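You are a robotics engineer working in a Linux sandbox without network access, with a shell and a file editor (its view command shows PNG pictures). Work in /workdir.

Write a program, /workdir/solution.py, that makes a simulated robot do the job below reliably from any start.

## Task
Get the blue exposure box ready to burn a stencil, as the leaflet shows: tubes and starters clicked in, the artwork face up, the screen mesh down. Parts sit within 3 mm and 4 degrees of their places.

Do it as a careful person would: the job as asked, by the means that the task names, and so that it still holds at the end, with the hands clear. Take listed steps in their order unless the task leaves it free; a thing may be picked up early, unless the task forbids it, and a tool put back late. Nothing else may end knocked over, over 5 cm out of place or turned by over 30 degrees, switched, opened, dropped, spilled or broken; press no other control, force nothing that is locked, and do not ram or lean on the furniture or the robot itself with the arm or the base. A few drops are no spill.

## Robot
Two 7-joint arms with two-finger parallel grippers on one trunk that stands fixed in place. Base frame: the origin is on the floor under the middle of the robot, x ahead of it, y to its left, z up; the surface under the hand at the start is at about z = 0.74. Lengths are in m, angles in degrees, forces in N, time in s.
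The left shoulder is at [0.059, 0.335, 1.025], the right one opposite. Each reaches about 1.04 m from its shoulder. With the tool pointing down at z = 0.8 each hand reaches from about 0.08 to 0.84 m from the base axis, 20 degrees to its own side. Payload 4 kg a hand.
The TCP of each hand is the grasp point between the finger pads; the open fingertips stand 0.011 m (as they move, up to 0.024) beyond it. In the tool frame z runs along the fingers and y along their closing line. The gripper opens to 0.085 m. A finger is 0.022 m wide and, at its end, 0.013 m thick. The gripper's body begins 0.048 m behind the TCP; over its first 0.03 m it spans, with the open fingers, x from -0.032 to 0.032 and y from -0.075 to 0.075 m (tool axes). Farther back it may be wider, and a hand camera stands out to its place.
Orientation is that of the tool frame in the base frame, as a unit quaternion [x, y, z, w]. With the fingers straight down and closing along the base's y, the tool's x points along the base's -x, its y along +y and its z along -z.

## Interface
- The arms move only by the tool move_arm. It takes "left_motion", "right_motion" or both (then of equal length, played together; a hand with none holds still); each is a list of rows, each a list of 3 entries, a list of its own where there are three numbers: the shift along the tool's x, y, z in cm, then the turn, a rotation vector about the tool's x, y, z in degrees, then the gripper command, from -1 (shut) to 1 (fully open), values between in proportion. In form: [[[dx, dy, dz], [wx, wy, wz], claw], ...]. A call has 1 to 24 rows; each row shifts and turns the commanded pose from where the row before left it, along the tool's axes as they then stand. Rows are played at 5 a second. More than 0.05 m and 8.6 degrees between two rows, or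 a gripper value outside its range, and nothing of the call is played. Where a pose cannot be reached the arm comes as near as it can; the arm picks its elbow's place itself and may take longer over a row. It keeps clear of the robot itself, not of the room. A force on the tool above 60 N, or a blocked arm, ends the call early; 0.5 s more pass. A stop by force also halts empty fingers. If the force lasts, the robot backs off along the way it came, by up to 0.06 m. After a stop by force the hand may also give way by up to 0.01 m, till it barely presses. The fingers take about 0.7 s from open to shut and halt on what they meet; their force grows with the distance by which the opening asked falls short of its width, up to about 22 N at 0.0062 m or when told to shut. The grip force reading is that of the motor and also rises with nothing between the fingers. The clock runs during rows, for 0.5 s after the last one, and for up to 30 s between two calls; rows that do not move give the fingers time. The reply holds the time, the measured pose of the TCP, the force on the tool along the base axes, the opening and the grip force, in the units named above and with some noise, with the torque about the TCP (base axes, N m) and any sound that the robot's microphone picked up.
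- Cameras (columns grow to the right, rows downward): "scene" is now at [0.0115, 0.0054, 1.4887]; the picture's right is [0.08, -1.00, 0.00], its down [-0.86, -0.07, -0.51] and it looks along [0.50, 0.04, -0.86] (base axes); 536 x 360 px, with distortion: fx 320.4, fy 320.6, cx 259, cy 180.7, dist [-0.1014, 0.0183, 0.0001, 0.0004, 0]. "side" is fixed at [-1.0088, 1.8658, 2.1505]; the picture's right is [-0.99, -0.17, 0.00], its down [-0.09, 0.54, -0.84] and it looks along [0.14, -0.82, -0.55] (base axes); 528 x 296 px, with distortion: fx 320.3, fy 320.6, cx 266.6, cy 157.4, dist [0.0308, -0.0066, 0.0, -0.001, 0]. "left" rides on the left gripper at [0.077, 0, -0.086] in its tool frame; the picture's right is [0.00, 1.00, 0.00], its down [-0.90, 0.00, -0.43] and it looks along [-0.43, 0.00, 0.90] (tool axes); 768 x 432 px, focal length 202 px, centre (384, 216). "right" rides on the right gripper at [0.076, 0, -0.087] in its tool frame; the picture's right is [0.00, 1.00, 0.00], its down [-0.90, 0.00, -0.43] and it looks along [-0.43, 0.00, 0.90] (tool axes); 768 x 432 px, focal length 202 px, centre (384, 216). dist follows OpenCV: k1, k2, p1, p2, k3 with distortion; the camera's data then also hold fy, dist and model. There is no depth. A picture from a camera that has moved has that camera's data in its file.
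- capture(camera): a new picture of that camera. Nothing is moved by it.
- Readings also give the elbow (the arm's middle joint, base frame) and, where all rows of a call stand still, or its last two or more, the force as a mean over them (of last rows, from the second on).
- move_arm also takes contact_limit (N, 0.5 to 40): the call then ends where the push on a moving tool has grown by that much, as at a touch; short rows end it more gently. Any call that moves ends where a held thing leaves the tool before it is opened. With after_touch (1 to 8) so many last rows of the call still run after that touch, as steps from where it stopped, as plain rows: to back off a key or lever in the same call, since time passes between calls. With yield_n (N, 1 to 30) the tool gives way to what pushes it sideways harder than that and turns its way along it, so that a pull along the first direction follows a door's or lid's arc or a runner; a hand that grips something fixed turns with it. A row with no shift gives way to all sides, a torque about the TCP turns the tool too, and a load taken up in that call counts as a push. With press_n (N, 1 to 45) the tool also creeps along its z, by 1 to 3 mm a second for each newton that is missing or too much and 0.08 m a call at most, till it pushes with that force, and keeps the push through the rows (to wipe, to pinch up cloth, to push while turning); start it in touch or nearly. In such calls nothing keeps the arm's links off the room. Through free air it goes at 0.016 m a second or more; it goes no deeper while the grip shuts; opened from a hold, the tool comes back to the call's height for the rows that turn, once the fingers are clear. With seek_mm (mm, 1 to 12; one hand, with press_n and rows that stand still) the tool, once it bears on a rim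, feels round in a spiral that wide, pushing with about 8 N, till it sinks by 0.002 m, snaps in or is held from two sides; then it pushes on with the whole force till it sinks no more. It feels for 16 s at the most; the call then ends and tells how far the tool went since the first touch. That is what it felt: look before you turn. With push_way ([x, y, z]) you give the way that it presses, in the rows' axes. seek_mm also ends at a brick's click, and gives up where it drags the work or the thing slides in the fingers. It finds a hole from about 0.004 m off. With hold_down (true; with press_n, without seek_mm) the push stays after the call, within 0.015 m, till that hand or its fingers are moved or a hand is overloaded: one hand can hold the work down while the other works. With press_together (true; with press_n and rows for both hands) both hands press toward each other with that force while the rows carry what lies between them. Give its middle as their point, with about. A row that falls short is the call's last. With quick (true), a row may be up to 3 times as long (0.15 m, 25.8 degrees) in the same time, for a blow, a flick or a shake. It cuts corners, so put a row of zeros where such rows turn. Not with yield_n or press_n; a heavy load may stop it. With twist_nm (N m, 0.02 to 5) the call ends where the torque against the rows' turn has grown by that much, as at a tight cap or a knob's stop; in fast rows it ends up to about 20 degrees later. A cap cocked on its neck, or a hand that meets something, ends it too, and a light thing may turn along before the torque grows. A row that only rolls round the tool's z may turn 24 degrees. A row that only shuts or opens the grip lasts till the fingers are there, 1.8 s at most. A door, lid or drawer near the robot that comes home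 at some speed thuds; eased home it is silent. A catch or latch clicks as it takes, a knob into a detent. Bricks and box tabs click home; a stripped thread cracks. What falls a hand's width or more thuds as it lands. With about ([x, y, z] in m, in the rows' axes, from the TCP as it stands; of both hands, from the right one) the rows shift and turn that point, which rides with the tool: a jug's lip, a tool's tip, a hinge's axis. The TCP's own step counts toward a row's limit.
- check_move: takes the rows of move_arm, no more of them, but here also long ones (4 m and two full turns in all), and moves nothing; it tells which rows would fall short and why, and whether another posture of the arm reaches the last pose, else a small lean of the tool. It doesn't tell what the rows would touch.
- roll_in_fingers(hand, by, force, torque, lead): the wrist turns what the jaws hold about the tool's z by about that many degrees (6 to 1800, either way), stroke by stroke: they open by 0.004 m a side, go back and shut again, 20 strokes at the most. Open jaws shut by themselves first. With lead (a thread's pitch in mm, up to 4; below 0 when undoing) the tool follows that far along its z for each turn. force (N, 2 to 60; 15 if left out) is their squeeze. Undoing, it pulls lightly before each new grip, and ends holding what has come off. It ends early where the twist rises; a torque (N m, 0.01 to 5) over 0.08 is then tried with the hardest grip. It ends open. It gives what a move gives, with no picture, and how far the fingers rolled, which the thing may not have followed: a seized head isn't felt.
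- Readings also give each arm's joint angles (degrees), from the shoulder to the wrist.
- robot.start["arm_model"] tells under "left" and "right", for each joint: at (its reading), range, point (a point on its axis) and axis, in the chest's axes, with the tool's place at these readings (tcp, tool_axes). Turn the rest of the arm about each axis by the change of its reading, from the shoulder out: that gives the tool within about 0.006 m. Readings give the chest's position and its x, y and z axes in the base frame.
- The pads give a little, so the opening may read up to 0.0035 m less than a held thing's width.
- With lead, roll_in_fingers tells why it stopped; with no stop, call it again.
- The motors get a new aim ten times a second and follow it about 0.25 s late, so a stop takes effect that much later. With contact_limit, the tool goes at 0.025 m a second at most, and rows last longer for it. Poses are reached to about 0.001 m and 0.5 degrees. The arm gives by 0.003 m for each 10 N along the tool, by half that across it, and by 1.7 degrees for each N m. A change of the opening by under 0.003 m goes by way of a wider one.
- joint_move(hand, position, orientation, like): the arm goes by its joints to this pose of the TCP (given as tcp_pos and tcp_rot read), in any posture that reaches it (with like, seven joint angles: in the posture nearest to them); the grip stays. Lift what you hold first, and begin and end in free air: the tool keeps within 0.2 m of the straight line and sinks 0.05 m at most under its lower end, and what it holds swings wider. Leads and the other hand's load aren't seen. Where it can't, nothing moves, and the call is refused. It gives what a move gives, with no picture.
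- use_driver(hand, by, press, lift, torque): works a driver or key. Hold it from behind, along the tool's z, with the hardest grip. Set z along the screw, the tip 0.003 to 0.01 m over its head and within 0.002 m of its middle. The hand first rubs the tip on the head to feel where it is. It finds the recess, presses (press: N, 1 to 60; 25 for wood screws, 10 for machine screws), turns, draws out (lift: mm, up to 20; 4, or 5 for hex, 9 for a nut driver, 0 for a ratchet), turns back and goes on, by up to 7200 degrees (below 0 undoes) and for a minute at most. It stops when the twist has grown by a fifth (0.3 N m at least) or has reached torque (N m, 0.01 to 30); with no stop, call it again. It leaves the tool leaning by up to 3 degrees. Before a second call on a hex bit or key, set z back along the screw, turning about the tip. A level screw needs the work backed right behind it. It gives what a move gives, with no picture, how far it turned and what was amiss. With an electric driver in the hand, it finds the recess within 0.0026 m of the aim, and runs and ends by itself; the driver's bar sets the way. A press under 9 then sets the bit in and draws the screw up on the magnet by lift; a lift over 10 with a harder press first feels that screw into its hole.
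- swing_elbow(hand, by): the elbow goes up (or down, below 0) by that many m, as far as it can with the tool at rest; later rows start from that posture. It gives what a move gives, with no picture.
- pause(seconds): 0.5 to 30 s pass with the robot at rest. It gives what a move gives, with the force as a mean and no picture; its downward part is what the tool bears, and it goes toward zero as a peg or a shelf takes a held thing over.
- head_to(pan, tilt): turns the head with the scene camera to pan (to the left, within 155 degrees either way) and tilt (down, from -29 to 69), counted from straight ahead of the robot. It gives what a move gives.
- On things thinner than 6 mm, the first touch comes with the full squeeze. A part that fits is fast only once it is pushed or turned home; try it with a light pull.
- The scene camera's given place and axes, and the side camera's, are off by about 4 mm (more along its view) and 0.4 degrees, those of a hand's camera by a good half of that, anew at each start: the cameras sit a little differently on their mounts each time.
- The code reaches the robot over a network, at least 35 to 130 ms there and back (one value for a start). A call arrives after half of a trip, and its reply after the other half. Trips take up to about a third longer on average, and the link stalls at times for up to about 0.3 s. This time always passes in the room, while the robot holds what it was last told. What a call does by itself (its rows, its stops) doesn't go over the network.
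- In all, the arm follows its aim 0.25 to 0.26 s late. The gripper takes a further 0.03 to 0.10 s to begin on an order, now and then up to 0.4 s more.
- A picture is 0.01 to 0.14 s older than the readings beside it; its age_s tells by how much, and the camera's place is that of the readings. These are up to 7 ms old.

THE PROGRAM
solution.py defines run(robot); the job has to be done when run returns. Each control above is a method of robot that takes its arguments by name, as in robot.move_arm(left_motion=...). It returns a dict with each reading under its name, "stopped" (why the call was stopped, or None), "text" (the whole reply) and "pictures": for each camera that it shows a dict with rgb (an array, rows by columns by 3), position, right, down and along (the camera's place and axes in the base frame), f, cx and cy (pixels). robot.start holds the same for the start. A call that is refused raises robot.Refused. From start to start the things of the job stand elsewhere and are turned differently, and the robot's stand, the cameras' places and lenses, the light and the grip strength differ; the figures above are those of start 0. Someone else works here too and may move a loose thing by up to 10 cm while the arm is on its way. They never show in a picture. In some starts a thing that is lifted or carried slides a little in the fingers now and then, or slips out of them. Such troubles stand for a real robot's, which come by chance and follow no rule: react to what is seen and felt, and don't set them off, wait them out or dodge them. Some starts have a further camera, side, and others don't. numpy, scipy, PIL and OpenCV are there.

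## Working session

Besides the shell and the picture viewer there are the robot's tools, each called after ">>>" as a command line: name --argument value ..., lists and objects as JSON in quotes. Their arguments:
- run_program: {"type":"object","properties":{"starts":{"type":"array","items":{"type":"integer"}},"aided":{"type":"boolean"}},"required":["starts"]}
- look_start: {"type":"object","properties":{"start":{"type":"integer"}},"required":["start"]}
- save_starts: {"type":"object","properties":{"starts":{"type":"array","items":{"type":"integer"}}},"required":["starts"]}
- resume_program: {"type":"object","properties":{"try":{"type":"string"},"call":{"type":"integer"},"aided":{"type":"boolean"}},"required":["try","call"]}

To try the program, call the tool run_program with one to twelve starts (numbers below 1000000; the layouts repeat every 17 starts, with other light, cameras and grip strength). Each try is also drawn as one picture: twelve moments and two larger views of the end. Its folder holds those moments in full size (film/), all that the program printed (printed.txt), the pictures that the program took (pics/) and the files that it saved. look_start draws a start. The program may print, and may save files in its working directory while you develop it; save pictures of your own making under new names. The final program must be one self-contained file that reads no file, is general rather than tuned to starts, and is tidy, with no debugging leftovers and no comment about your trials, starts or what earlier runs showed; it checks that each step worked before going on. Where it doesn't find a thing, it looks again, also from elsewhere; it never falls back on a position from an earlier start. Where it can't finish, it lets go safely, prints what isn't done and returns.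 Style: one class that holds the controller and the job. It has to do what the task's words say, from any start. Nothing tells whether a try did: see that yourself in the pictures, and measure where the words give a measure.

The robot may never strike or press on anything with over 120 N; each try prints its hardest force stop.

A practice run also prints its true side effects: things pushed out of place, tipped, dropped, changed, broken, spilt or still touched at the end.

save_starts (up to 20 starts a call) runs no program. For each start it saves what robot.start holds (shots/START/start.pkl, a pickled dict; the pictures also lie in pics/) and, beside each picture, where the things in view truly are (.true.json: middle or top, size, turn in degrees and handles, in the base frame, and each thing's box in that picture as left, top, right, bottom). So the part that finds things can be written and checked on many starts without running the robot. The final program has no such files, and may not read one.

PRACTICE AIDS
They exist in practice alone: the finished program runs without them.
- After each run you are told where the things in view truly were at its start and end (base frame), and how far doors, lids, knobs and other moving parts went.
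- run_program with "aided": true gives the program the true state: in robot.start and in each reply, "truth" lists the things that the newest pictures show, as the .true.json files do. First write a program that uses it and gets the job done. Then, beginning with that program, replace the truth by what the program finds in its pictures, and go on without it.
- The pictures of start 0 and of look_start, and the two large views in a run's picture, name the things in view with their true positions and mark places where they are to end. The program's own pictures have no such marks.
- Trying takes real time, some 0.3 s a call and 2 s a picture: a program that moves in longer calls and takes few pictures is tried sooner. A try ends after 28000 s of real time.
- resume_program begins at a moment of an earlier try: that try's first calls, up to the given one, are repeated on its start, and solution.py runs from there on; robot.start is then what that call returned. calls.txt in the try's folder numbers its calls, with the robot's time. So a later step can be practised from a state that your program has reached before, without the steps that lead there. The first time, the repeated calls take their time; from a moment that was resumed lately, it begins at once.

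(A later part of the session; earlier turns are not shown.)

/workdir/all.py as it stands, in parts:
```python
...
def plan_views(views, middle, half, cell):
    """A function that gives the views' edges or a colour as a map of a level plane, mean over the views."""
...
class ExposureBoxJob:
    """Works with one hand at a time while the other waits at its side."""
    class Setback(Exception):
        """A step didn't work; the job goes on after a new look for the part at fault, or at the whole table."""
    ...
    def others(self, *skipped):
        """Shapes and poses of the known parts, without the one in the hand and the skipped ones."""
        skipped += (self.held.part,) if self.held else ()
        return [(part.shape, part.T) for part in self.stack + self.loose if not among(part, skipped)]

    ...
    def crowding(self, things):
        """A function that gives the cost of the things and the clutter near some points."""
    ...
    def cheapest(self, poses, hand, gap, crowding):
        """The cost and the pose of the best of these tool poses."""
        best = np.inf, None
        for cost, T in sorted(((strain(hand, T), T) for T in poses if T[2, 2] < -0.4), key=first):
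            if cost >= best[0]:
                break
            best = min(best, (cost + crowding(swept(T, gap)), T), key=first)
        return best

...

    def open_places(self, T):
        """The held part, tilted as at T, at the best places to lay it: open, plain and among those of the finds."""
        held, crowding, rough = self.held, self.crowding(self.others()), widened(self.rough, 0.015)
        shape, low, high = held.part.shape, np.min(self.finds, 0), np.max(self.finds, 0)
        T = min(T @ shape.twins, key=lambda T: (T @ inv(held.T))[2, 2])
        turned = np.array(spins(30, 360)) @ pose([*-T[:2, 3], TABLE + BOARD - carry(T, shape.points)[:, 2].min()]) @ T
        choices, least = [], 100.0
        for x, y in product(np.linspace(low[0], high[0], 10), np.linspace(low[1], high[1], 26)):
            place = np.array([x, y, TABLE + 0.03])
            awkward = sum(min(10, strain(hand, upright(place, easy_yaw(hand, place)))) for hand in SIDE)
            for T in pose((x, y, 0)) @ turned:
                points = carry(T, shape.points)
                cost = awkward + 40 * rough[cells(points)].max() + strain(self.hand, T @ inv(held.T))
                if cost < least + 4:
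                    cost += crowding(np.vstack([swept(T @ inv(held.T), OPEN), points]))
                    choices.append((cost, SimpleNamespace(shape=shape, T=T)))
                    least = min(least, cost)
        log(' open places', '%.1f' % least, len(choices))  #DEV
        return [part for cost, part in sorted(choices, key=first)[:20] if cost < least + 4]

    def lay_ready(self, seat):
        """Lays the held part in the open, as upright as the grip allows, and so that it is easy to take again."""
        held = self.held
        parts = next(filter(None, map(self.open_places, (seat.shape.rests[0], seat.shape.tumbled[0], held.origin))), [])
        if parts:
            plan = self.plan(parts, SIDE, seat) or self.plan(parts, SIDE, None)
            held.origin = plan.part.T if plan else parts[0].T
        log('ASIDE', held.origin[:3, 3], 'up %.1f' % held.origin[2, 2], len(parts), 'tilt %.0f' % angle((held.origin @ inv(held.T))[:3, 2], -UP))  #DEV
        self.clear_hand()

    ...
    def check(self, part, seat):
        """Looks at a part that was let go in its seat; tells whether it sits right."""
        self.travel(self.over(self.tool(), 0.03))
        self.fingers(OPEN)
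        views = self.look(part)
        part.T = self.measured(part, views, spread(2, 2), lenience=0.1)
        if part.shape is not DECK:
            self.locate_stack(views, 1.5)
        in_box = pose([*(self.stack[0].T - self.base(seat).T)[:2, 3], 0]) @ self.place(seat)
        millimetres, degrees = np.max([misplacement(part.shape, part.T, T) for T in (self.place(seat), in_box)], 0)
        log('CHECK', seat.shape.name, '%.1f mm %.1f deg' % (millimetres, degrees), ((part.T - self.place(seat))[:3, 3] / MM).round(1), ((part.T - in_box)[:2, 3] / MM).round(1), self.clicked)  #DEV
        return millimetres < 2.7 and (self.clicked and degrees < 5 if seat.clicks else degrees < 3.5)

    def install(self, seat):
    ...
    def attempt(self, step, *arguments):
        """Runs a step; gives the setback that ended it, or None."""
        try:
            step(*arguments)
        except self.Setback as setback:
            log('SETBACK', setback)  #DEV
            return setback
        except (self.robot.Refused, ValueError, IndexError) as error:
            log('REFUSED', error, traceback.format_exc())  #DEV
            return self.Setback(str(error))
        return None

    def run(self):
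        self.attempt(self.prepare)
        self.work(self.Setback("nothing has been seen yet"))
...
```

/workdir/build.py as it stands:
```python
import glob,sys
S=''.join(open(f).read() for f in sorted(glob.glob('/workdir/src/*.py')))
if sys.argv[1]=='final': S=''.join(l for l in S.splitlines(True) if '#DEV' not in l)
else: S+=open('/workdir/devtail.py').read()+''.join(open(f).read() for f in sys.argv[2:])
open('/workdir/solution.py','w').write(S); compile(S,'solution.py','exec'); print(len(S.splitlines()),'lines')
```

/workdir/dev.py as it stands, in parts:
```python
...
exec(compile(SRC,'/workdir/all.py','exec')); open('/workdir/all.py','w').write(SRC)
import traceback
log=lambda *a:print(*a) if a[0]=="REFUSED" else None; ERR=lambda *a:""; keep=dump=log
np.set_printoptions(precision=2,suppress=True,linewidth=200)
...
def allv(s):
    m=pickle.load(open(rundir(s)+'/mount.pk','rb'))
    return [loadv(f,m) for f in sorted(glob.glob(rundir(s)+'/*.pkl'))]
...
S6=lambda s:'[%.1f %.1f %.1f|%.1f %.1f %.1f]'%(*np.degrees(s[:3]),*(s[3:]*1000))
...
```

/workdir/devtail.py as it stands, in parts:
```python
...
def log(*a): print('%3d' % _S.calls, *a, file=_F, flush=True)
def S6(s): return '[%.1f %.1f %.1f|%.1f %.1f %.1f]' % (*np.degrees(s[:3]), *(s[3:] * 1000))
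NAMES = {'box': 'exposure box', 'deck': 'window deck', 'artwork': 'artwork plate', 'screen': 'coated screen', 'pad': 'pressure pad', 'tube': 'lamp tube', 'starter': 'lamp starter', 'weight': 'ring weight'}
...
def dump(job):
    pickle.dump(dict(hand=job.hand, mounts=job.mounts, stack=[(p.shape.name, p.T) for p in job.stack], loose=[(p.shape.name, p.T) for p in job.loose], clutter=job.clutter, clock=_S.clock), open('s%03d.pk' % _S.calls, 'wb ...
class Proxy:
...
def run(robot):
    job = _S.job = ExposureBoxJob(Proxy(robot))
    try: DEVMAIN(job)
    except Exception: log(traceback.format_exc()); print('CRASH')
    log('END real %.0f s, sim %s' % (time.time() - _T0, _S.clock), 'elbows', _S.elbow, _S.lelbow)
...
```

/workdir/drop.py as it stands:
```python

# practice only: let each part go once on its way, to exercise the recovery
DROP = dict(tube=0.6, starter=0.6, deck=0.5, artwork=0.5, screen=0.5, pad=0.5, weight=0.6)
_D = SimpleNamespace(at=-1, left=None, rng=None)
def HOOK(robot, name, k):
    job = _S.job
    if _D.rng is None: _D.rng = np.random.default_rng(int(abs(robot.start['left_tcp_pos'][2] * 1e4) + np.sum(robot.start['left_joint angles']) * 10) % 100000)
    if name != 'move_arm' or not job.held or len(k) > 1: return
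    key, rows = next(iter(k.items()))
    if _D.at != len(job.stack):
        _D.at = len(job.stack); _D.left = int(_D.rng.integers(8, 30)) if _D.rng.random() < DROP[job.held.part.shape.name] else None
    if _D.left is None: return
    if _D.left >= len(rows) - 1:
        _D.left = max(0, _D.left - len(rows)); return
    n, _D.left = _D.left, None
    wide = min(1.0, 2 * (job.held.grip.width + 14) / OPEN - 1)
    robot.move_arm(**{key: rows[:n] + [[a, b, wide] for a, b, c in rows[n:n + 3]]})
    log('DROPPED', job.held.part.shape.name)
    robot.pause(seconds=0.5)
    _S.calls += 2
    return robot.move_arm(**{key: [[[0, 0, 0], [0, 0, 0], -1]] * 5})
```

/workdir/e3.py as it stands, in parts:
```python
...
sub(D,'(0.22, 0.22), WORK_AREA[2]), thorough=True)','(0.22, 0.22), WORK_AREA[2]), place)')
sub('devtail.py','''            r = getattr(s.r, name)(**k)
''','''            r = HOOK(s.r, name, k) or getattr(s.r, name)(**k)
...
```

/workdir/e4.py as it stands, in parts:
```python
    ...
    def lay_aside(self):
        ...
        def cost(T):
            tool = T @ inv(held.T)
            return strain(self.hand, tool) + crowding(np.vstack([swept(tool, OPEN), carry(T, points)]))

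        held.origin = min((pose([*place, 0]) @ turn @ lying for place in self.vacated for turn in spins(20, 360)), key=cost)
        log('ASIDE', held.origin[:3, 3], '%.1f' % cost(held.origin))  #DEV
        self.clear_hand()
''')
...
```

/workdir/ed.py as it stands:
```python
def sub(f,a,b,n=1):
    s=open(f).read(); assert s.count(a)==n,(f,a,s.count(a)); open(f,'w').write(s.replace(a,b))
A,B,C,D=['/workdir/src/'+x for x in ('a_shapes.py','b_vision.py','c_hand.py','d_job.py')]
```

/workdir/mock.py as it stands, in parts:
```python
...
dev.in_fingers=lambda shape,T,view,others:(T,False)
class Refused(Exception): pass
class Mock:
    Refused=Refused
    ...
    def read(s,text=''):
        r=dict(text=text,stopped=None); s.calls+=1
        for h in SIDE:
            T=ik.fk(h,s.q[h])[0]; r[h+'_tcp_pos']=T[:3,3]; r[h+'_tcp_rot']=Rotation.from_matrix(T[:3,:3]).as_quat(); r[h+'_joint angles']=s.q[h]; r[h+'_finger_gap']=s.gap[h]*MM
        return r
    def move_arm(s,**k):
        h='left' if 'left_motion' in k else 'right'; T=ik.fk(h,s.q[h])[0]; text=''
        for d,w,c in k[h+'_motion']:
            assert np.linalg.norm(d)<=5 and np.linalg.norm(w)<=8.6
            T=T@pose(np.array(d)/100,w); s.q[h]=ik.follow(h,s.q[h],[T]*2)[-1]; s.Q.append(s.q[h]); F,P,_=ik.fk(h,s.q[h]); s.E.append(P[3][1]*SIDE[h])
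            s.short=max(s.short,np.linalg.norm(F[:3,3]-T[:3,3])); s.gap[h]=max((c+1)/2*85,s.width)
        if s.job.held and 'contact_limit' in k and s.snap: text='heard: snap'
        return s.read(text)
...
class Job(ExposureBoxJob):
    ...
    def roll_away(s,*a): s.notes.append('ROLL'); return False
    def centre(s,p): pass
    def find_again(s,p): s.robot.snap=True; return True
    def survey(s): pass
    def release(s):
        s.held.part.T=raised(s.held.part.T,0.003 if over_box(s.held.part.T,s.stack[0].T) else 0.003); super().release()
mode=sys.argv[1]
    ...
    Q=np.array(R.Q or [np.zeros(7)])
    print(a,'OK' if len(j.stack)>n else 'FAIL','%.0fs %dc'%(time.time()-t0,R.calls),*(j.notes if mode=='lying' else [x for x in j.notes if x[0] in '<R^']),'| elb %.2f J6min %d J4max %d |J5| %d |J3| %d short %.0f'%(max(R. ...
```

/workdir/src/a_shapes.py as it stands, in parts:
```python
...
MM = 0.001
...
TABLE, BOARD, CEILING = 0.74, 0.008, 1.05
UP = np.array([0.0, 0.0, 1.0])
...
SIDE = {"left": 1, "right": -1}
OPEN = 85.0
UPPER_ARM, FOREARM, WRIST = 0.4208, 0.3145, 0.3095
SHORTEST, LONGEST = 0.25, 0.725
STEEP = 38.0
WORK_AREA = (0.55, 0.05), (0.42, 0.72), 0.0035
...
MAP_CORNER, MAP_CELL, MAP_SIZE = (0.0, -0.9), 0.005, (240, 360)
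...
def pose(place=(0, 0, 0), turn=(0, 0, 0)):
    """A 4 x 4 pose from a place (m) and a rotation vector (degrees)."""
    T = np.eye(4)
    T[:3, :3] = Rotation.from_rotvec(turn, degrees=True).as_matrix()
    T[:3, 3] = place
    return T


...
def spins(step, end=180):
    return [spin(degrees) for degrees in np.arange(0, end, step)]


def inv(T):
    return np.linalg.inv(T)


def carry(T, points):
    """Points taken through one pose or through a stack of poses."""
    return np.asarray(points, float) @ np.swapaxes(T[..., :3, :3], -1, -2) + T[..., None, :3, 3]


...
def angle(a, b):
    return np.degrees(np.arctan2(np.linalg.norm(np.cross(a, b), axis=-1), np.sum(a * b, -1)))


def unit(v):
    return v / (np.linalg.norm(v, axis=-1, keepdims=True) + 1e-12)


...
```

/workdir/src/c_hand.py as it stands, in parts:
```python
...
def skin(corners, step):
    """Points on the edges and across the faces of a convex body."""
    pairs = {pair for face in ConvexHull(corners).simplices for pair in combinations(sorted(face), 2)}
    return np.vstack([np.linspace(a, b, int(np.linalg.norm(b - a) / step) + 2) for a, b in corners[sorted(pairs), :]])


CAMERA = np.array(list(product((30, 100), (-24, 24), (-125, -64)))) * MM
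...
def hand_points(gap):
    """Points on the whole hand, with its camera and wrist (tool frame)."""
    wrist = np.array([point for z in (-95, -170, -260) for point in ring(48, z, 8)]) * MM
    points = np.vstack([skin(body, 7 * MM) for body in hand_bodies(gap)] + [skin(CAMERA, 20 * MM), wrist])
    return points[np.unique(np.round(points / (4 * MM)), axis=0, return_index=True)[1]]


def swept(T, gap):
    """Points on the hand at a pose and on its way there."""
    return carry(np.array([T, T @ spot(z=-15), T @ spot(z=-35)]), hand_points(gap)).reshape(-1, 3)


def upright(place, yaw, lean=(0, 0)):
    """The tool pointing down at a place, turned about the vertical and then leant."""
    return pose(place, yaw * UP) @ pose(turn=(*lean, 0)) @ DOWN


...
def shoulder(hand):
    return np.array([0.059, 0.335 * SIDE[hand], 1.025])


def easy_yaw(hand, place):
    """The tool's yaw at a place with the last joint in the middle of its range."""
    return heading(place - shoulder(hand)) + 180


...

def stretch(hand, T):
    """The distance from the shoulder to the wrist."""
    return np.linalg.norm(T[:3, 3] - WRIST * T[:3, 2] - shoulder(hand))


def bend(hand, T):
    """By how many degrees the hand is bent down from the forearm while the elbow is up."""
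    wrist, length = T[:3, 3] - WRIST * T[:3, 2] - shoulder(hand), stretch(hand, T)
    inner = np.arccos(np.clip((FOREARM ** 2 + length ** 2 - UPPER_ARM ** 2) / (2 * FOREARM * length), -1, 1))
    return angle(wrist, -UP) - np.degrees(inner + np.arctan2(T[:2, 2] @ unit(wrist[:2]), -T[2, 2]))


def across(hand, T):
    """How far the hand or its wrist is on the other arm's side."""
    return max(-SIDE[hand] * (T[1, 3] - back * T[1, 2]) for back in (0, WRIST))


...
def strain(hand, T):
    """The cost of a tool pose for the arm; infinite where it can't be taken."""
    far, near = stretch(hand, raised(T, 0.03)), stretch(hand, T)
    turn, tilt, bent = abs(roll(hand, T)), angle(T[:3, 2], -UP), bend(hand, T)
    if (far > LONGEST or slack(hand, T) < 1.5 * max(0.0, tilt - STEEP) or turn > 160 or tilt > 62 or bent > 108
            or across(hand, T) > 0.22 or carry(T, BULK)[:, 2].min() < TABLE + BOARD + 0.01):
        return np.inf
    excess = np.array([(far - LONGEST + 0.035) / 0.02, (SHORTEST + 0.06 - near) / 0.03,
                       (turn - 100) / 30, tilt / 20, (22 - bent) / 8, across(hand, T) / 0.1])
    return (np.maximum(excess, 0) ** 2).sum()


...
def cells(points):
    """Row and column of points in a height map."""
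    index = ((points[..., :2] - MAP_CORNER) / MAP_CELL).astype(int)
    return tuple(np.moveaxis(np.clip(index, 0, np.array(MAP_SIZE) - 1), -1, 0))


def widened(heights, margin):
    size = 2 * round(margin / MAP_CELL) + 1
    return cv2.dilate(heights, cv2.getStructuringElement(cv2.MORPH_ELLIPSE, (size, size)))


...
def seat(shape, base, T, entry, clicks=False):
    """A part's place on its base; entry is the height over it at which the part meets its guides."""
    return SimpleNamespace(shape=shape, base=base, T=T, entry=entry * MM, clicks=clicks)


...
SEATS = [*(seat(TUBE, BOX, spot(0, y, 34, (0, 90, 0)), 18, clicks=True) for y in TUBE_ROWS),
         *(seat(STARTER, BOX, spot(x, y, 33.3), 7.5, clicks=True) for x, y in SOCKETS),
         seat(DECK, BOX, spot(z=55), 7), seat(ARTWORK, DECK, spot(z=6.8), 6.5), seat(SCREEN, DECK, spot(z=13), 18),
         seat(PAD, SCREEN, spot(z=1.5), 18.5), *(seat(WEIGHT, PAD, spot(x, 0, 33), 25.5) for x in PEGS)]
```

View /workdir/v/a.png

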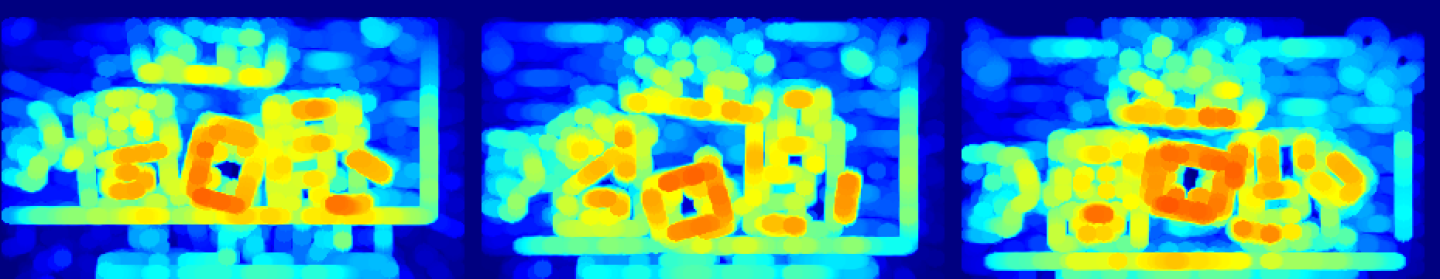

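```bash
cd /workdir && cat > e14.py <<'E'
from ed import *
sub(D,"""held, crowding, rough = self.held, self.crowding(self.others()), widened(self.rough, 0.015)""","""held, crowding, rough = self.held, self.crowding(self.others()), widened(self.rough, MAP_CELL)""")
sub(D,"product(np.linspace(low[0], high[0], 10), np.linspace(low[1], high[1], 26))","product(*(np.arange(a, b + MM, 0.02) for a, b in zip(low, high)))")
sub('mock.py',"    n=10\n","""    n=10
    if mode!='normal':
        tb=plan_views([v for v in allv(s) if 'survey' in v.name][::2],*WORK_AREA); j.rough[cells(tb.plane)]=cv2.blur(np.hypot(*tb(2)),(3,3))
""")
sub('mock.py',"    def centre(s,p): pass\n","""    def centre(s,p): pass
    def clear_hand(s):
        if s.held: T=s.held.origin; s.notes.append('@%s u%.0f t%.0f r%.2f'%(T[:2,3],T[2,2],angle((T@inv(s.held.T))[:3,2],-UP),widened(s.rough,0.005)[cells(carry(T,s.held.part.shape.points))].max()))
        super().clear_hand()
""")
E
python e14.py; (timeout 570 python mock.py lying 0 1 2 3 4 5 6 7 8 > o1.txt 2>&1 & timeout 570 python mock.py lying 9 10 11 12 13 14 15 16 17 > o2.txt 2>&1; wait; cat o1.txt o2.txt)
```

```text
0 OK 374s 158c [ 0.46 -0.09] ^r40/t0 @[ 0.5  -0.15] u0 t0 r0.09 ^r37/t30 @[ 0.48 -0.15] u1 t60 r0.15 l6/t0 @[ 0.6  -0.03] u-1 t0 r0.16 <starter went in wron> ^l36/t30 @[0.44 0.23] u0 t60 r0.17 ^l46/t0 @[ 0.5  -0.15] u0 t0 r0.09 ^r43/t30 @[ 0.48 -0.17] u1 t60 r0.06 r13/t0 | elb 0.49 J6min 26 J4max 123 |J5| 38 |J3| 40 short 0 
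1 OK 116s 114c [ 0.52 -0.08] ^l43/t15 @[ 0.43 -0.18] u0 t0 r0.08 r20/t60 @[ 0.41 -0.18] u0 t60 r0.16 <starter went in wron> ^r36/t31 @[ 0.41 -0.06] u1 t60 r0.15 l7/t0 | elb 0.46 J6min 23 J4max 120 |J5| 57 |J3| 44 short 0 JM
2 OK 66s 51c [0.44 0.06] ^l36/t30 @[ 0.41 -0.08] u1 t60 r0.17 r5/t0 | elb 0.37 J6min 33 J4max 108 |J5| 51 |J3| 45 short 0 
9 OK 58s 74c [ 0.35 -0.19] l23/t60 @[0.68 0.01] u0 t60 r0.15 <starter went in wron> r28/t60 | elb 0.46 J6min 32 J4max 109 |J5| 67 |J3| 41 short 0 
10 OK 52s 58c [ 0.33 -0.42] ^r33/t30 @[ 0.33 -0.01] u1 t60 r0.15 l4/t0 | elb 0.42 J6min 24 J4max 131 |J5| 35 |J3| 47 short 0 JM
11 OK 69s 50c [ 0.37 -0.32] ^r33/t31 @[0.41 0.18] u1 t60 r0.06 l5/t0 | elb 0.38 J6min 27 J4max 117 |J5| 50 |J3| 44 short 0 JM
12 OK 227s 146c [ 0.52 -0.36] ROLL ^r94/t31 @[ 0.25 -0.1 ] u1 t60 r0.28 l5/t0 @[0.29 0.1 ] u-1 t0 r0.19 <starter went in wron> ^l36/t30 @[0.25 0.06] u0 t60 r0.34 ^r43/t0 @[0.45 0.14] u0 t0 r0.15 l28/t60 | elb 0.50 J6min 18 J4max 137 |J5| 51 |J3| 71 short 0 JM
```

```bash
cd /workdir && timeout 500 python -m cProfile -o v/p.out mock.py lying 1 && python - <<'E'
import pstats
pstats.Stats('/workdir/v/p.out').sort_stats('cumtime').print_stats('all.py',22)
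E
```

```text
1 OK 158s 114c [ 0.52 -0.08] ^l43/t15 @[ 0.43 -0.18] u0 t0 r0.08 r20/t60 @[ 0.41 -0.18] u0 t60 r0.16 <starter went in wron> ^r36/t31 @[ 0.41 -0.06] u1 t60 r0.15 l7/t0 | elb 0.46 J6min 23 J4max 120 |J5| 57 |J3| 44 short 0 JM
Mon Dec 21 22:20:18 2026    /workdir/v/p.out

         44985473 function calls (44868287 primitive calls) in 159.927 seconds

   Ordered by: cumulative time
   List reduced from 2450 to 144 due to restriction <'all.py'>
   List reduced from 144 to 22 due to restriction <22>

   ncalls  tottime  percall  cumtime  percall filename:lineno(function)
        2    0.000    0.000  157.478   78.739 /workdir/all.py:1685(attempt)
        2    0.000    0.000  157.478   78.739 /workdir/all.py:1679(advance)
        2    0.000    0.000  157.402   78.701 /workdir/all.py:1638(install)
        3    0.000    0.000  116.543   38.848 /workdir/all.py:1492(lay_ready)
        2    0.001    0.000  110.104   55.052 /workdir/all.py:1409(fetch)
    59002    1.424    0.000   93.863    0.002 /workdir/all.py:794(strain)
        5    1.672    0.334   91.782   18.356 /workdir/all.py:1472(open_places)
        2    0.001    0.001   46.586   23.293 /workdir/all.py:1570(insert)
    59480    0.346    0.000   43.706    0.001 /workdir/all.py:752(roll)
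    59724    6.755    0.000   42.390    0.001 /workdir/all.py:737(yaw_and_lean)
     1315    0.046    0.000   42.219    0.032 /workdir/all.py:1337(cheapest)
       14    0.082    0.006   41.910    2.994 /workdir/all.py:1357(plan)
   104849    4.351    0.000   30.315    0.000 /workdir/all.py:761(bend)
   163891    2.882    0.000   29.364    0.000 /workdir/all.py:104(angle)
     3072    3.956    0.001   26.034    0.008 /workdir/all.py:1325(cost)
    60809    5.306    0.000   21.853    0.000 /workdir/all.py:86(step_between)
    12297    0.068    0.000   18.970    0.002 /workdir/all.py:1340(<genexpr>)
       28    0.002    0.000   13.900    0.496 /workdir/all.py:1098(travel)
       34    0.007    0.000   13.806    0.406 /workdir/all.py:1107(hop)
    42823    0.203    0.000   13.373    0.000 /workdir/all.py:773(slack)
    10290    0.053    0.000   12.049    0.001 /workdir/all.py:1481(<genexpr>)
      103    0.003    0.000   11.433    0.111 /workdir/all.py:988(play)
```

```bash
cd /workdir && cat > e15.py <<'E'
from ed import *
s=open(D).read(); a=s.index("    def open_places(self, T):"); b=s.index("    def lay_ready")
s=s[:a]+'''    def open_places(self, T):
        """The held part, tilted as at T, at the best places to lay it: open, plain and among those of the finds."""
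        held, crowding, rough = self.held, self.crowding(self.others()), widened(self.rough, MAP_CELL)
        shape, low, high = held.part.shape, np.min(self.finds, 0), np.max(self.finds, 0)
        T = min(T @ shape.twins, key=lambda T: (T @ inv(held.T))[2, 2])
        if angle((T @ inv(held.T))[:3, 2], -UP) > STEEPEST:
            return []
        turned = np.array(spins(30, 360)) @ pose([*-T[:2, 3], TABLE + BOARD - carry(T, shape.points)[:, 2].min()]) @ T
        choices, best = [], [(100.0, None)]
        for x, y in product(*(np.arange(a, b + MM, 0.02) for a, b in zip(low, high))):
            place, poses = np.array([x, y, TABLE + 0.03]), pose((x, y, 0)) @ turned
            awkward = sum(min(10, strain(hand, upright(place, easy_yaw(hand, place)))) for hand in SIDE)
            choices += zip(awkward + 40 * rough[cells(carry(poses, shape.points))].max(1), poses)
        for cost, T in sorted(choices, key=first)[:len(choices) // 3]:
            cost += strain(self.hand, T @ inv(held.T))
            if cost < best[0][0] + 4:
                cost += crowding(np.vstack([swept(T @ inv(held.T), OPEN), carry(T, shape.points)]))
                best = sorted([*best, (cost, T)], key=first)[:12]
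        log(' open places', ['%.1f' % cost for cost, T in best])  #DEV
        return [SimpleNamespace(shape=shape, T=T) for cost, T in best if cost < min(best[0][0] + 4, 100.0)]

'''+s[b:]
open(D,'w').write(s)
sub(A,"STEEP = 38.0","STEEP, STEEPEST = 38.0, 62.0")
sub(C,"turn > 160 or tilt > 62 or bent > 108\n            or across","turn > 160 or tilt > STEEPEST\n            or bent > 108 or across")
E
python e15.py; (timeout 570 python mock.py lying 0 1 2 3 4 5 6 7 8 > o1.txt 2>&1 & timeout 570 python mock.py lying 9 10 11 12 13 14 15 16 17 > o2.txt 2>&1; wait; cat o1.txt o2.txt)
```

```text
0 OK 127s 137c [ 0.46 -0.09] ^r40/t0 @[ 0.52 -0.13] u0 t0 r0.07 ^l37/t31 @[0.52 0.35] u1 t60 r0.06 l7/t0 @[ 0.52 -0.13] u-1 t0 r0.06 <starter went in wron> ^r36/t30 @[ 0.48 -0.27] u0 t60 r0.04 r25/t60 | elb 0.58 J6min 24 J4max 122 |J5| 48 |J3| 63 short 0 
1 OK 71s 114c [ 0.52 -0.08] ^l43/t15 @[ 0.43 -0.18] u0 t0 r0.08 r20/t60 @[ 0.41 -0.18] u0 t60 r0.16 <starter went in wron> ^r36/t31 @[ 0.41 -0.06] u1 t60 r0.15 l7/t0 | elb 0.46 J6min 23 J4max 120 |J5| 57 |J3| 44 short 0 JM
2 OK 58s 51c [0.44 0.06] ^l36/t30 @[ 0.41 -0.08] u1 t60 r0.17 r5/t0 | elb 0.37 J6min 33 J4max 108 |J5| 51 |J3| 45 short 0 
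3 OK 69s 64c [ 0.51 -0.01] ^r39/t0 @[0.59 0.06] u0 t0 r0.14 ^l33/t30 @[0.59 0.06] u1 t60 r0.13 l7/t0 | elb 0.45 J6min 30 J4max 126 |J5| 57 |J3| 34 short 0 
4 OK 43s 95c [ 0.6  -0.15] ^r42/t15 @[0.42 0.01] u0 t0 r0.15 l21/t60 @[0.42 0.15] u0 t60 r0.19 <starter went in wron> l26/t60 | elb 0.47 J6min 23 J4max 124 |J5| 58 |J3| 60 short 0 
5 OK 86s 121c [ 0.31 -0.32] ^r35/t31 @[ 0.26 -0.  ] u1 t60 r0.11 l4/t0 @[ 0.28 -0.02] u-1 t0 r0.09 <starter went in wron> ^r36/t30 @[ 0.28 -0.06] u0 t60 r0.12 r28/t60 | elb 0.42 J6min 19 J4max 135 |J5| 50 |J3| 71 short 0 JM
6 OK 22s 55c [ 0.65 -0.17] ^r40/t15 @[ 0.34 -0.02] u0 t0 r0.12 l23/t60 | elb 0.38 J6min 30 J4max 113 |J5| 48 |J3| 38 short 0 
7 OK 24s 54c [ 0.57 -0.08] ^r42/t12 @[0.41 0.08] u0 t12 r0.20 l22/t60 | elb 0.38 J6min 39 J4max 107 |J5| 44 |J3| 32 short 0 
9 OK 22s 74c [ 0.35 -0.19] l23/t60 @[0.68 0.01] u0 t60 r0.15 <starter went in wron> r28/t60 | elb 0.46 J6min 32 J4max 109 |J5| 67 |J3| 41 short 0 
10 OK 29s 54c [ 0.33 -0.42] ^r33/t30 @[ 0.35 -0.03] u1 t60 r0.12 l4/t0 | elb 0.42 J6min 20 J4max 128 |J5| 60 |J3| 38 short 0 JM
11 OK 38s 50c [ 0.37 -0.32] ^r33/t31 @[0.41 0.18] u1 t60 r0.06 l5/t0 | elb 0.38 J6min 27 J4max 117 |J5| 50 |J3| 44 short 0 JM
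12 OK 118s 146c [ 0.52 -0.36] ROLL ^r94/t31 @[ 0.25 -0.1 ] u1 t60 r0.28 l5/t0 @[0.29 0.1 ] u-1 t0 r0.19 <starter went in wron> ^l36/t30 @[0.25 0.06] u0 t60 r0.34 ^r43/t0 @[0.45 0.14] u0 t0 r0.15 l28/t60 | elb 0.50 J6min 18 J4max 137 |J5| 51 |J3| 71 short 0 JM
13 OK 171s 152c [0.43 0.12] ^l40/t8 @[ 0.49 -0.02] u0 t0 r0.17 ^r34/t31 @[0.59 0.  ] u1 t60 r0.13 l7/t0 @[0.59 0.  ] u-1 t0 r0.13 <starter went in wron> ^r36/t30 @[ 0.45 -0.16] u0 t60 r0.12 ^r44/t31 @[0.59 0.  ] u1 t60 r0.13 l10/t0 | elb 0.43 J6min 20 J4max 118 |J5| 61 |J3| 40 short 0 JM
14 FAIL 32s 3c [ 0.63 -0.03]BOX ROLL <starter couldn't be > ROLL <starter couldn't be > ROLL <starter couldn't be > | elb 0.38 J6min 77 J4max 84 |J5| 0 |J3| 2 short 0 
15 OK 56s 51c [ 0.54 -0.04] ^l34/t31 @[ 0.59 -0.13] u1 t60 r0.10 r6/t0 | elb 0.38 J6min 50 J4max 91 |J5| 59 |J3| 32 short 0 
16 OK 98s 106c [ 0.48 -0.05] ^l37/t31 @[0.53 0.13] u1 t60 r0.16 l7/t0 @[ 0.47 -0.01] u-1 t0 r0.14 <starter went in wron> ^r33/t30 @[ 0.53 -0.09] u0 t60 r0.19 r25/t60 | elb 0.51 J6min 26 J4max 109 |J5| 61 |J3| 60 short 0 
```

```bash
cd /workdir && cat > e16.py <<'E'
from ed import *
sub(D,"for T in poses if T[2, 2] < -0.4)","for T in poses if T[2, 2] < -0.67)")
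sub(D,'''"""The cost and the pose of the best of these tool poses."""''','''"""The cost and the pose of the best of these tool poses, leaving out those that lean very steeply."""''')
E
python e16.py; (timeout 570 python mock.py lying 0 1 4 5 6 7 8 18 > o1.txt 2>&1 & timeout 570 python mock.py lying 9 12 16 17 19 20 21 > o2.txt 2>&1; wait; cat o1.txt o2.txt)
```

```text
0 OK 119s 151c [ 0.46 -0.09] ^r40/t0 @[ 0.52 -0.13] u0 t0 r0.07 ^l37/t31 @[0.52 0.35] u1 t60 r0.06 l7/t0 @[ 0.52 -0.13] u-1 t0 r0.06 <starter went in wron> ^r36/t30 @[ 0.5  -0.21] u0 t60 r0.06 ^r43/t30 @[ 0.52 -0.11] u1 t60 r0.06 l11/t0 | elb 0.56 J6min 31 J4max 110 |J5| 45 |J3| 47 short 0 JM
1 OK 145s 150c [ 0.52 -0.08] ^l43/t15 @[ 0.41 -0.18] u0 t0 r0.08 ^r33/t30 @[ 0.41 -0.18] u1 t60 r0.04 r9/t0 @[ 0.41 -0.06] u-1 t0 r0.15 <starter went in wron> ^l36/t30 @[0.43 0.56] u0 t60 r0.19 ^l42/t31 @[ 0.39 -0.04] u1 t60 r0.26 r12/t0 | elb 0.59 J6min 20 J4max 126 |J5| 63 |J3| 42 short 0 
4 OK 189s 157c [ 0.6  -0.15] ^r42/t15 @[0.42 0.01] u0 t0 r0.15 ^l34/t30 @[ 0.42 -0.01] u1 t60 r0.12 r7/t0 @[ 0.42 -0.01] u-1 t0 r0.12 <starter went in wron> ^l36/t30 @[0.42 0.17] u0 t60 r0.18 ^l42/t30 @[ 0.42 -0.01] u1 t60 r0.12 r10/t0 | elb 0.56 J6min 28 J4max 121 |J5| 56 |J3| 42 short 0 
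5 OK 115s 145c [ 0.31 -0.32] ^r35/t31 @[ 0.26 -0.  ] u1 t60 r0.11 l4/t0 @[ 0.28 -0.02] u-1 t0 r0.09 <starter went in wron> ^r36/t30 @[ 0.26 -0.04] u0 t60 r0.19 ^l41/t30 @[0.28 0.02] u1 t60 r0.12 l10/t0 | elb 0.43 J6min 19 J4max 135 |J5| 41 |J3| 71 short 0 JM
9 OK 84s 129c [ 0.35 -0.19] ^r34/t31 @[0.66 0.03] u1 t60 r0.20 l4/t0 @[ 0.62 -0.05] u-1 t0 r0.18 <starter went in wron> ^r36/t30 @[0.68 0.01] u0 t60 r0.15 ^l40/t30 @[0.38 0.15] u1 t60 r0.20 l10/t0 | elb 0.41 J6min 26 J4max 129 |J5| 62 |J3| 39 short 0 JM
12 OK 178s 170c [ 0.52 -0.36] ROLL ^r94/t31 @[ 0.25 -0.1 ] u1 t60 r0.28 l5/t0 @[0.29 0.1 ] u-1 t0 r0.19 <starter went in wron> ^l36/t30 @[0.25 0.06] u0 t60 r0.34 ^r43/t0 @[0.45 0.14] u0 t0 r0.15 ^l43/t31 @[0.27 0.08] u1 t60 r0.24 r11/t0 | elb 0.50 J6min 18 J4max 137 |J5| 51 |J3| 71 short 0 JM
16 OK 123s 126c [ 0.48 -0.05] ^l37/t31 @[0.53 0.13] u1 t60 r0.16 l7/t0 @[ 0.47 -0.01] u-1 t0 r0.14 <starter went in wron> ^r33/t30 @[ 0.53 -0.09] u0 t60 r0.19 ^r39/t31 @[0.45 0.01] u1 t60 r0.21 l10/t0 | elb 0.51 J6min 37 J4max 104 |J5| 61 |J3| 43 short 0 JM
17 OK 107s 129c [ 0.47 -0.31] ^r33/t30 @[ 0.48 -0.15] u1 t60 r0.15 l6/t0 @[ 0.52 -0.11] u-1 t0 r0.06 <starter went in wron> ^r36/t30 @[ 0.5  -0.21] u0 t60 r0.06 ^r43/t30 @[ 0.48 -0.15] u1 t60 r0.15 l9/t0 | elb 0.56 J6min 28 J4max 121 |J5| 54 |J3| 31 short 0 
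19 OK 25s 49c [ 0.52 -0.07] ^r36/t31 @[0.41 0.  ] u1 t60 r0.15 l4/t0 | elb 0.39 J6min 38 J4max 104 |J5| 52 |J3| 40 short 0 JM
```

```bash
cd /workdir && python - <<'E'
from ed import *
sub('mock.py',"s.E.append(P[3][1]*SIDE[h])","s.E.append(P[3][1]*SIDE[h]); s.W.append((h[0],F[:3,3],round(angle(F[:3,2],-UP)),(F[:3,3]-WRIST*F[:3,2])[1].round(2),s.q[h].round(),len(s.job.notes)))")
sub('mock.py',"s.E=[];","s.E=[]; s.W=[];")
sub('mock.py',"'JM'*hasattr(R,'jm'),","'JM'*hasattr(R,'jm'),R.W[int(np.argmax(R.E))] if max(R.E or [0])>0.5 else '',")
E
(timeout 570 python mock.py lying 0 4 > o1.txt 2>&1 & timeout 570 python mock.py lying 17 1 > o2.txt 2>&1; wait; cat o1.txt o2.txt | sed 's/.*|//')
```

```text
 47 short 0 JM ('r', array([ 0.5 , -0.27,  0.78]), 60, np.float64(-0.54), array([-36.,  64., -17.,  95., -43.,  61., 149.]), 10)
 42 short 0  ('l', array([0.42, 0.23, 0.78]), 60, np.float64(0.5), array([-37.,  61., -17., 113., -50.,  51., 163.]), 10)
 31 short 0  ('r', array([ 0.5 , -0.27,  0.78]), 60, np.float64(-0.54), array([-36.,  64., -17.,  95., -43.,  61., 150.]), 8)
 42 short 0  ('l', array([0.42, 0.57, 0.77]), 31, np.float64(0.68), array([-60.,  46.,  -8., 109., -41.,  39., -29.]), 11)
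```

```bash
cd /workdir && cat > e17.py <<'E'
from ed import *
sub(D,"awkward = sum(min(10, strain","awkward = sum(min(20, strain")
sub(D,"""            cost += strain(self.hand, T @ inv(held.T))
            if cost < best[0][0] + 4:
                cost += crowding(np.vstack([swept(T @ inv(held.T), OPEN), carry(T, shape.points)]))
""","""            tool = T @ inv(held.T)
            outward = max(0.0, abs(wrist(tool)[1]) - abs(shoulder(self.hand)[1]))
            cost += strain(self.hand, tool) + (outward / 0.04) ** 2
            if cost < best[0][0] + 4:
                cost += crowding(np.vstack([swept(tool, OPEN), carry(T, shape.points)]))
""")
sub(C,'''def stretch(hand, T):
    """The distance from the shoulder to the wrist."""
    return np.linalg.norm(T[:3, 3] - WRIST * T[:3, 2] - shoulder(hand))
''','''def wrist(T):
    return T[:3, 3] - WRIST * T[:3, 2]


def stretch(hand, T):
    """The distance from the shoulder to the wrist."""
    return np.linalg.norm(wrist(T) - shoulder(hand))
''')
sub(C,"wrist, length = T[:3, 3] - WRIST * T[:3, 2] - shoulder(hand), stretch(hand, T)","way, length = wrist(T) - shoulder(hand), stretch(hand, T)")
sub(C,"return angle(wrist, -UP) - np.degrees(inner + np.arctan2(T[:2, 2] @ unit(wrist[:2]), -T[2, 2]))","return angle(way, -UP) - np.degrees(inner + np.arctan2(T[:2, 2] @ unit(way[:2]), -T[2, 2]))")
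sub(C,"return max(-SIDE[hand] * (T[1, 3] - back * T[1, 2]) for back in (0, WRIST))","return max(-SIDE[hand] * y for y in (T[1, 3], wrist(T)[1]))")
sub(C,"""    wrist = np.array([point for z in""","""    neck = np.array([point for z in""")
sub(C,"[skin(CAMERA, 20 * MM), wrist]","[skin(CAMERA, 20 * MM), neck]")
# reports
sub(D,"""            log('SETBACK', setback)  #DEV
            return setback
        except (self.robot.Refused, ValueError, IndexError) as error:
            log('REFUSED', error, traceback.format_exc())  #DEV
            return self.Setback(str(error))
        return None
""","""            log('SETBACK', setback)  #DEV
            print(f"Setback: {setback}.")
            return setback
        except (self.robot.Refused, ValueError, IndexError) as error:
            log('REFUSED', error, traceback.format_exc())  #DEV
            print(f"Setback: {error}.")
            return self.Setback(str(error))
        return None
""")
sub(D,"""        return millimetres < 2.7 and (self.clicked and degrees < 5 if seat.clicks else degrees < 3.5)
""","""        right = millimetres < 2.7 and (self.clicked and degrees < 5 if seat.clicks else degrees < 3.5)
        verdict = ("clicked in" if seat.clicks else "in place") if right else "to be redone"
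        print(f"{part.shape.name.capitalize()} {verdict}: {millimetres:.1f} mm, {degrees:.1f} degrees off.")
        return right
""")
sub('dev.py',"import traceback\n","import traceback\n")
sub('mock.py',"class Refused(Exception): pass","class Refused(Exception): pass\ndev.print=lambda *a,**k:None")
sub('devtail.py',"def S6(s)","_print = print\ndef print(*a): _print(*a) if a[0][:3] in ('The', 'Not', 'CRA', 'sta') else None\ndef S6(s)")
E
python e17.py; (timeout 570 python mock.py lying 0 4 18 20 > o1.txt 2>&1 & timeout 570 python mock.py lying 17 1 21 22 > o2.txt 2>&1; wait; cat o1.txt o2.txt)
```

```text
0 OK 103s 151c [ 0.46 -0.09] ^r40/t0 @[ 0.52 -0.13] u0 t0 r0.07 ^l37/t31 @[0.6  0.13] u1 t60 r0.23 l7/t0 @[ 0.52 -0.11] u-1 t0 r0.06 <starter went in wron> ^r36/t30 @[ 0.5  -0.21] u0 t60 r0.09 ^r42/t31 @[ 0.6  -0.01] u1 t60 r0.19 l10/t0 | elb 0.45 J6min 35 J4max 106 |J5| 50 |J3| 47 short 0 JM 
4 OK 139s 157c [ 0.6  -0.15] ^r42/t15 @[0.42 0.01] u0 t0 r0.15 ^l34/t30 @[ 0.42 -0.01] u1 t60 r0.12 r7/t0 @[ 0.42 -0.01] u-1 t0 r0.12 <starter went in wron> ^l36/t30 @[0.42 0.15] u0 t60 r0.19 ^l42/t30 @[ 0.42 -0.01] u1 t60 r0.12 r10/t0 | elb 0.39 J6min 25 J4max 118 |J5| 56 |J3| 44 short 0  
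18 FAIL 7s 3c [ 0.68 -0.18] ROLL <starter couldn't be > ROLL <starter couldn't be > ROLL <starter couldn't be > | elb 0.38 J6min 77 J4max 84 |J5| 0 |J3| 2 short 0  
20 OK 162s 163c [ 0.36 -0.02] ^l43/t15 @[ 0.51 -0.04] u0 t0 r0.17 ^r33/t30 @[0.53 0.02] u1 t60 r0.15 l7/t0 @[0.53 0.02] u-1 t0 r0.15 <starter went in wron> ^r36/t30 @[ 0.53 -0.  ] u0 t60 r0.28 ^r46/t0 @[0.59 0.06] u0 t0 r0.14 ^l43/t30 @[0.59 0.06] u1 t60 r0.13 l13/t0 | elb 0.48 J6min 37 J4max 116 |J5| 57 |J3| 50 short 0  
17 OK 76s 136c [ 0.47 -0.31] ^r33/t30 @[ 0.48 -0.15] u1 t60 r0.15 l6/t0 @[ 0.54 -0.11] u-1 t0 r0.05 <starter went in wron> ^r36/t30 @[ 0.5  -0.21] u0 t60 r0.09 ^r42/t31 @[ 0.5  -0.11] u1 t60 r0.17 l8/t0 | elb 0.45 J6min 33 J4max 121 |J5| 54 |J3| 50 short 0 JM 
1 OK 153s 171c [ 0.52 -0.08] ^l43/t15 @[ 0.41 -0.18] u0 t0 r0.08 ^r33/t30 @[ 0.41 -0.18] u1 t60 r0.04 r9/t0 @[ 0.41 -0.06] u-1 t0 r0.15 <starter went in wron> ^l36/t30 @[ 0.39 -0.06] u0 t60 r0.27 ^r45/t0 @[ 0.39 -0.06] u0 t0 r0.20 ^l44/t31 @[0.47 0.22] u1 t60 r0.25 l13/t0 | elb 0.42 J6min 20 J4max 126 |J5| 63 |J3| 44 short 0  
21 OK 154s 153c [ 0.61 -0.09] ^r42/t15 @[0.42 0.01] u0 t0 r0.15 ^l35/t31 @[0.42 0.07] u1 t60 r0.19 l7/t0 @[ 0.42 -0.01] u-1 t0 r0.12 <starter went in wron> ^r36/t30 @[ 0.42 -0.07] u0 t60 r0.16 ^r42/t31 @[ 0.42 -0.03] u1 t60 r0.11 l10/t0 | elb 0.48 J6min 21 J4max 117 |J5| 62 |J3| 39 short 0 JM 
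22 OK 79s 66c [ 0.3  -0.31] ^r40/t15 @[ 0.28 -0.02] u0 t0 r0.10 ^l34/t31 @[0.28 0.02] u1 t60 r0.12 l7/t0 | elb 0.38 J6min 19 J4max 141 |J5| 56 |J3| 42 short 0 JM 
```

```bash
cd /workdir && cat > drop2.py <<'E'

DROP.update(tube=0.0, starter=1.0)
TRIES = 7
SEATS[:4] = SEATS[2:4] + SEATS[:2]
_install = ExposureBoxJob.advance
class Enough(Exception): pass
def _advance(self, setback):
    if len(self.stack) > 2 or _S.calls > 560: raise Enough()
    _install(self, setback)
ExposureBoxJob.advance = _advance
def DEVMAIN(job):
    try: job.run()
    except Enough: print('starters', len(job.stack) - 1)
E
python - <<'E'
from ed import *
sub('devtail.py',"clutter=job.clutter,","clutter=job.clutter, rough=job.rough, finds=job.finds,")
E
python build.py dev drop.py drop2.py
```

```text
1814 lines
```

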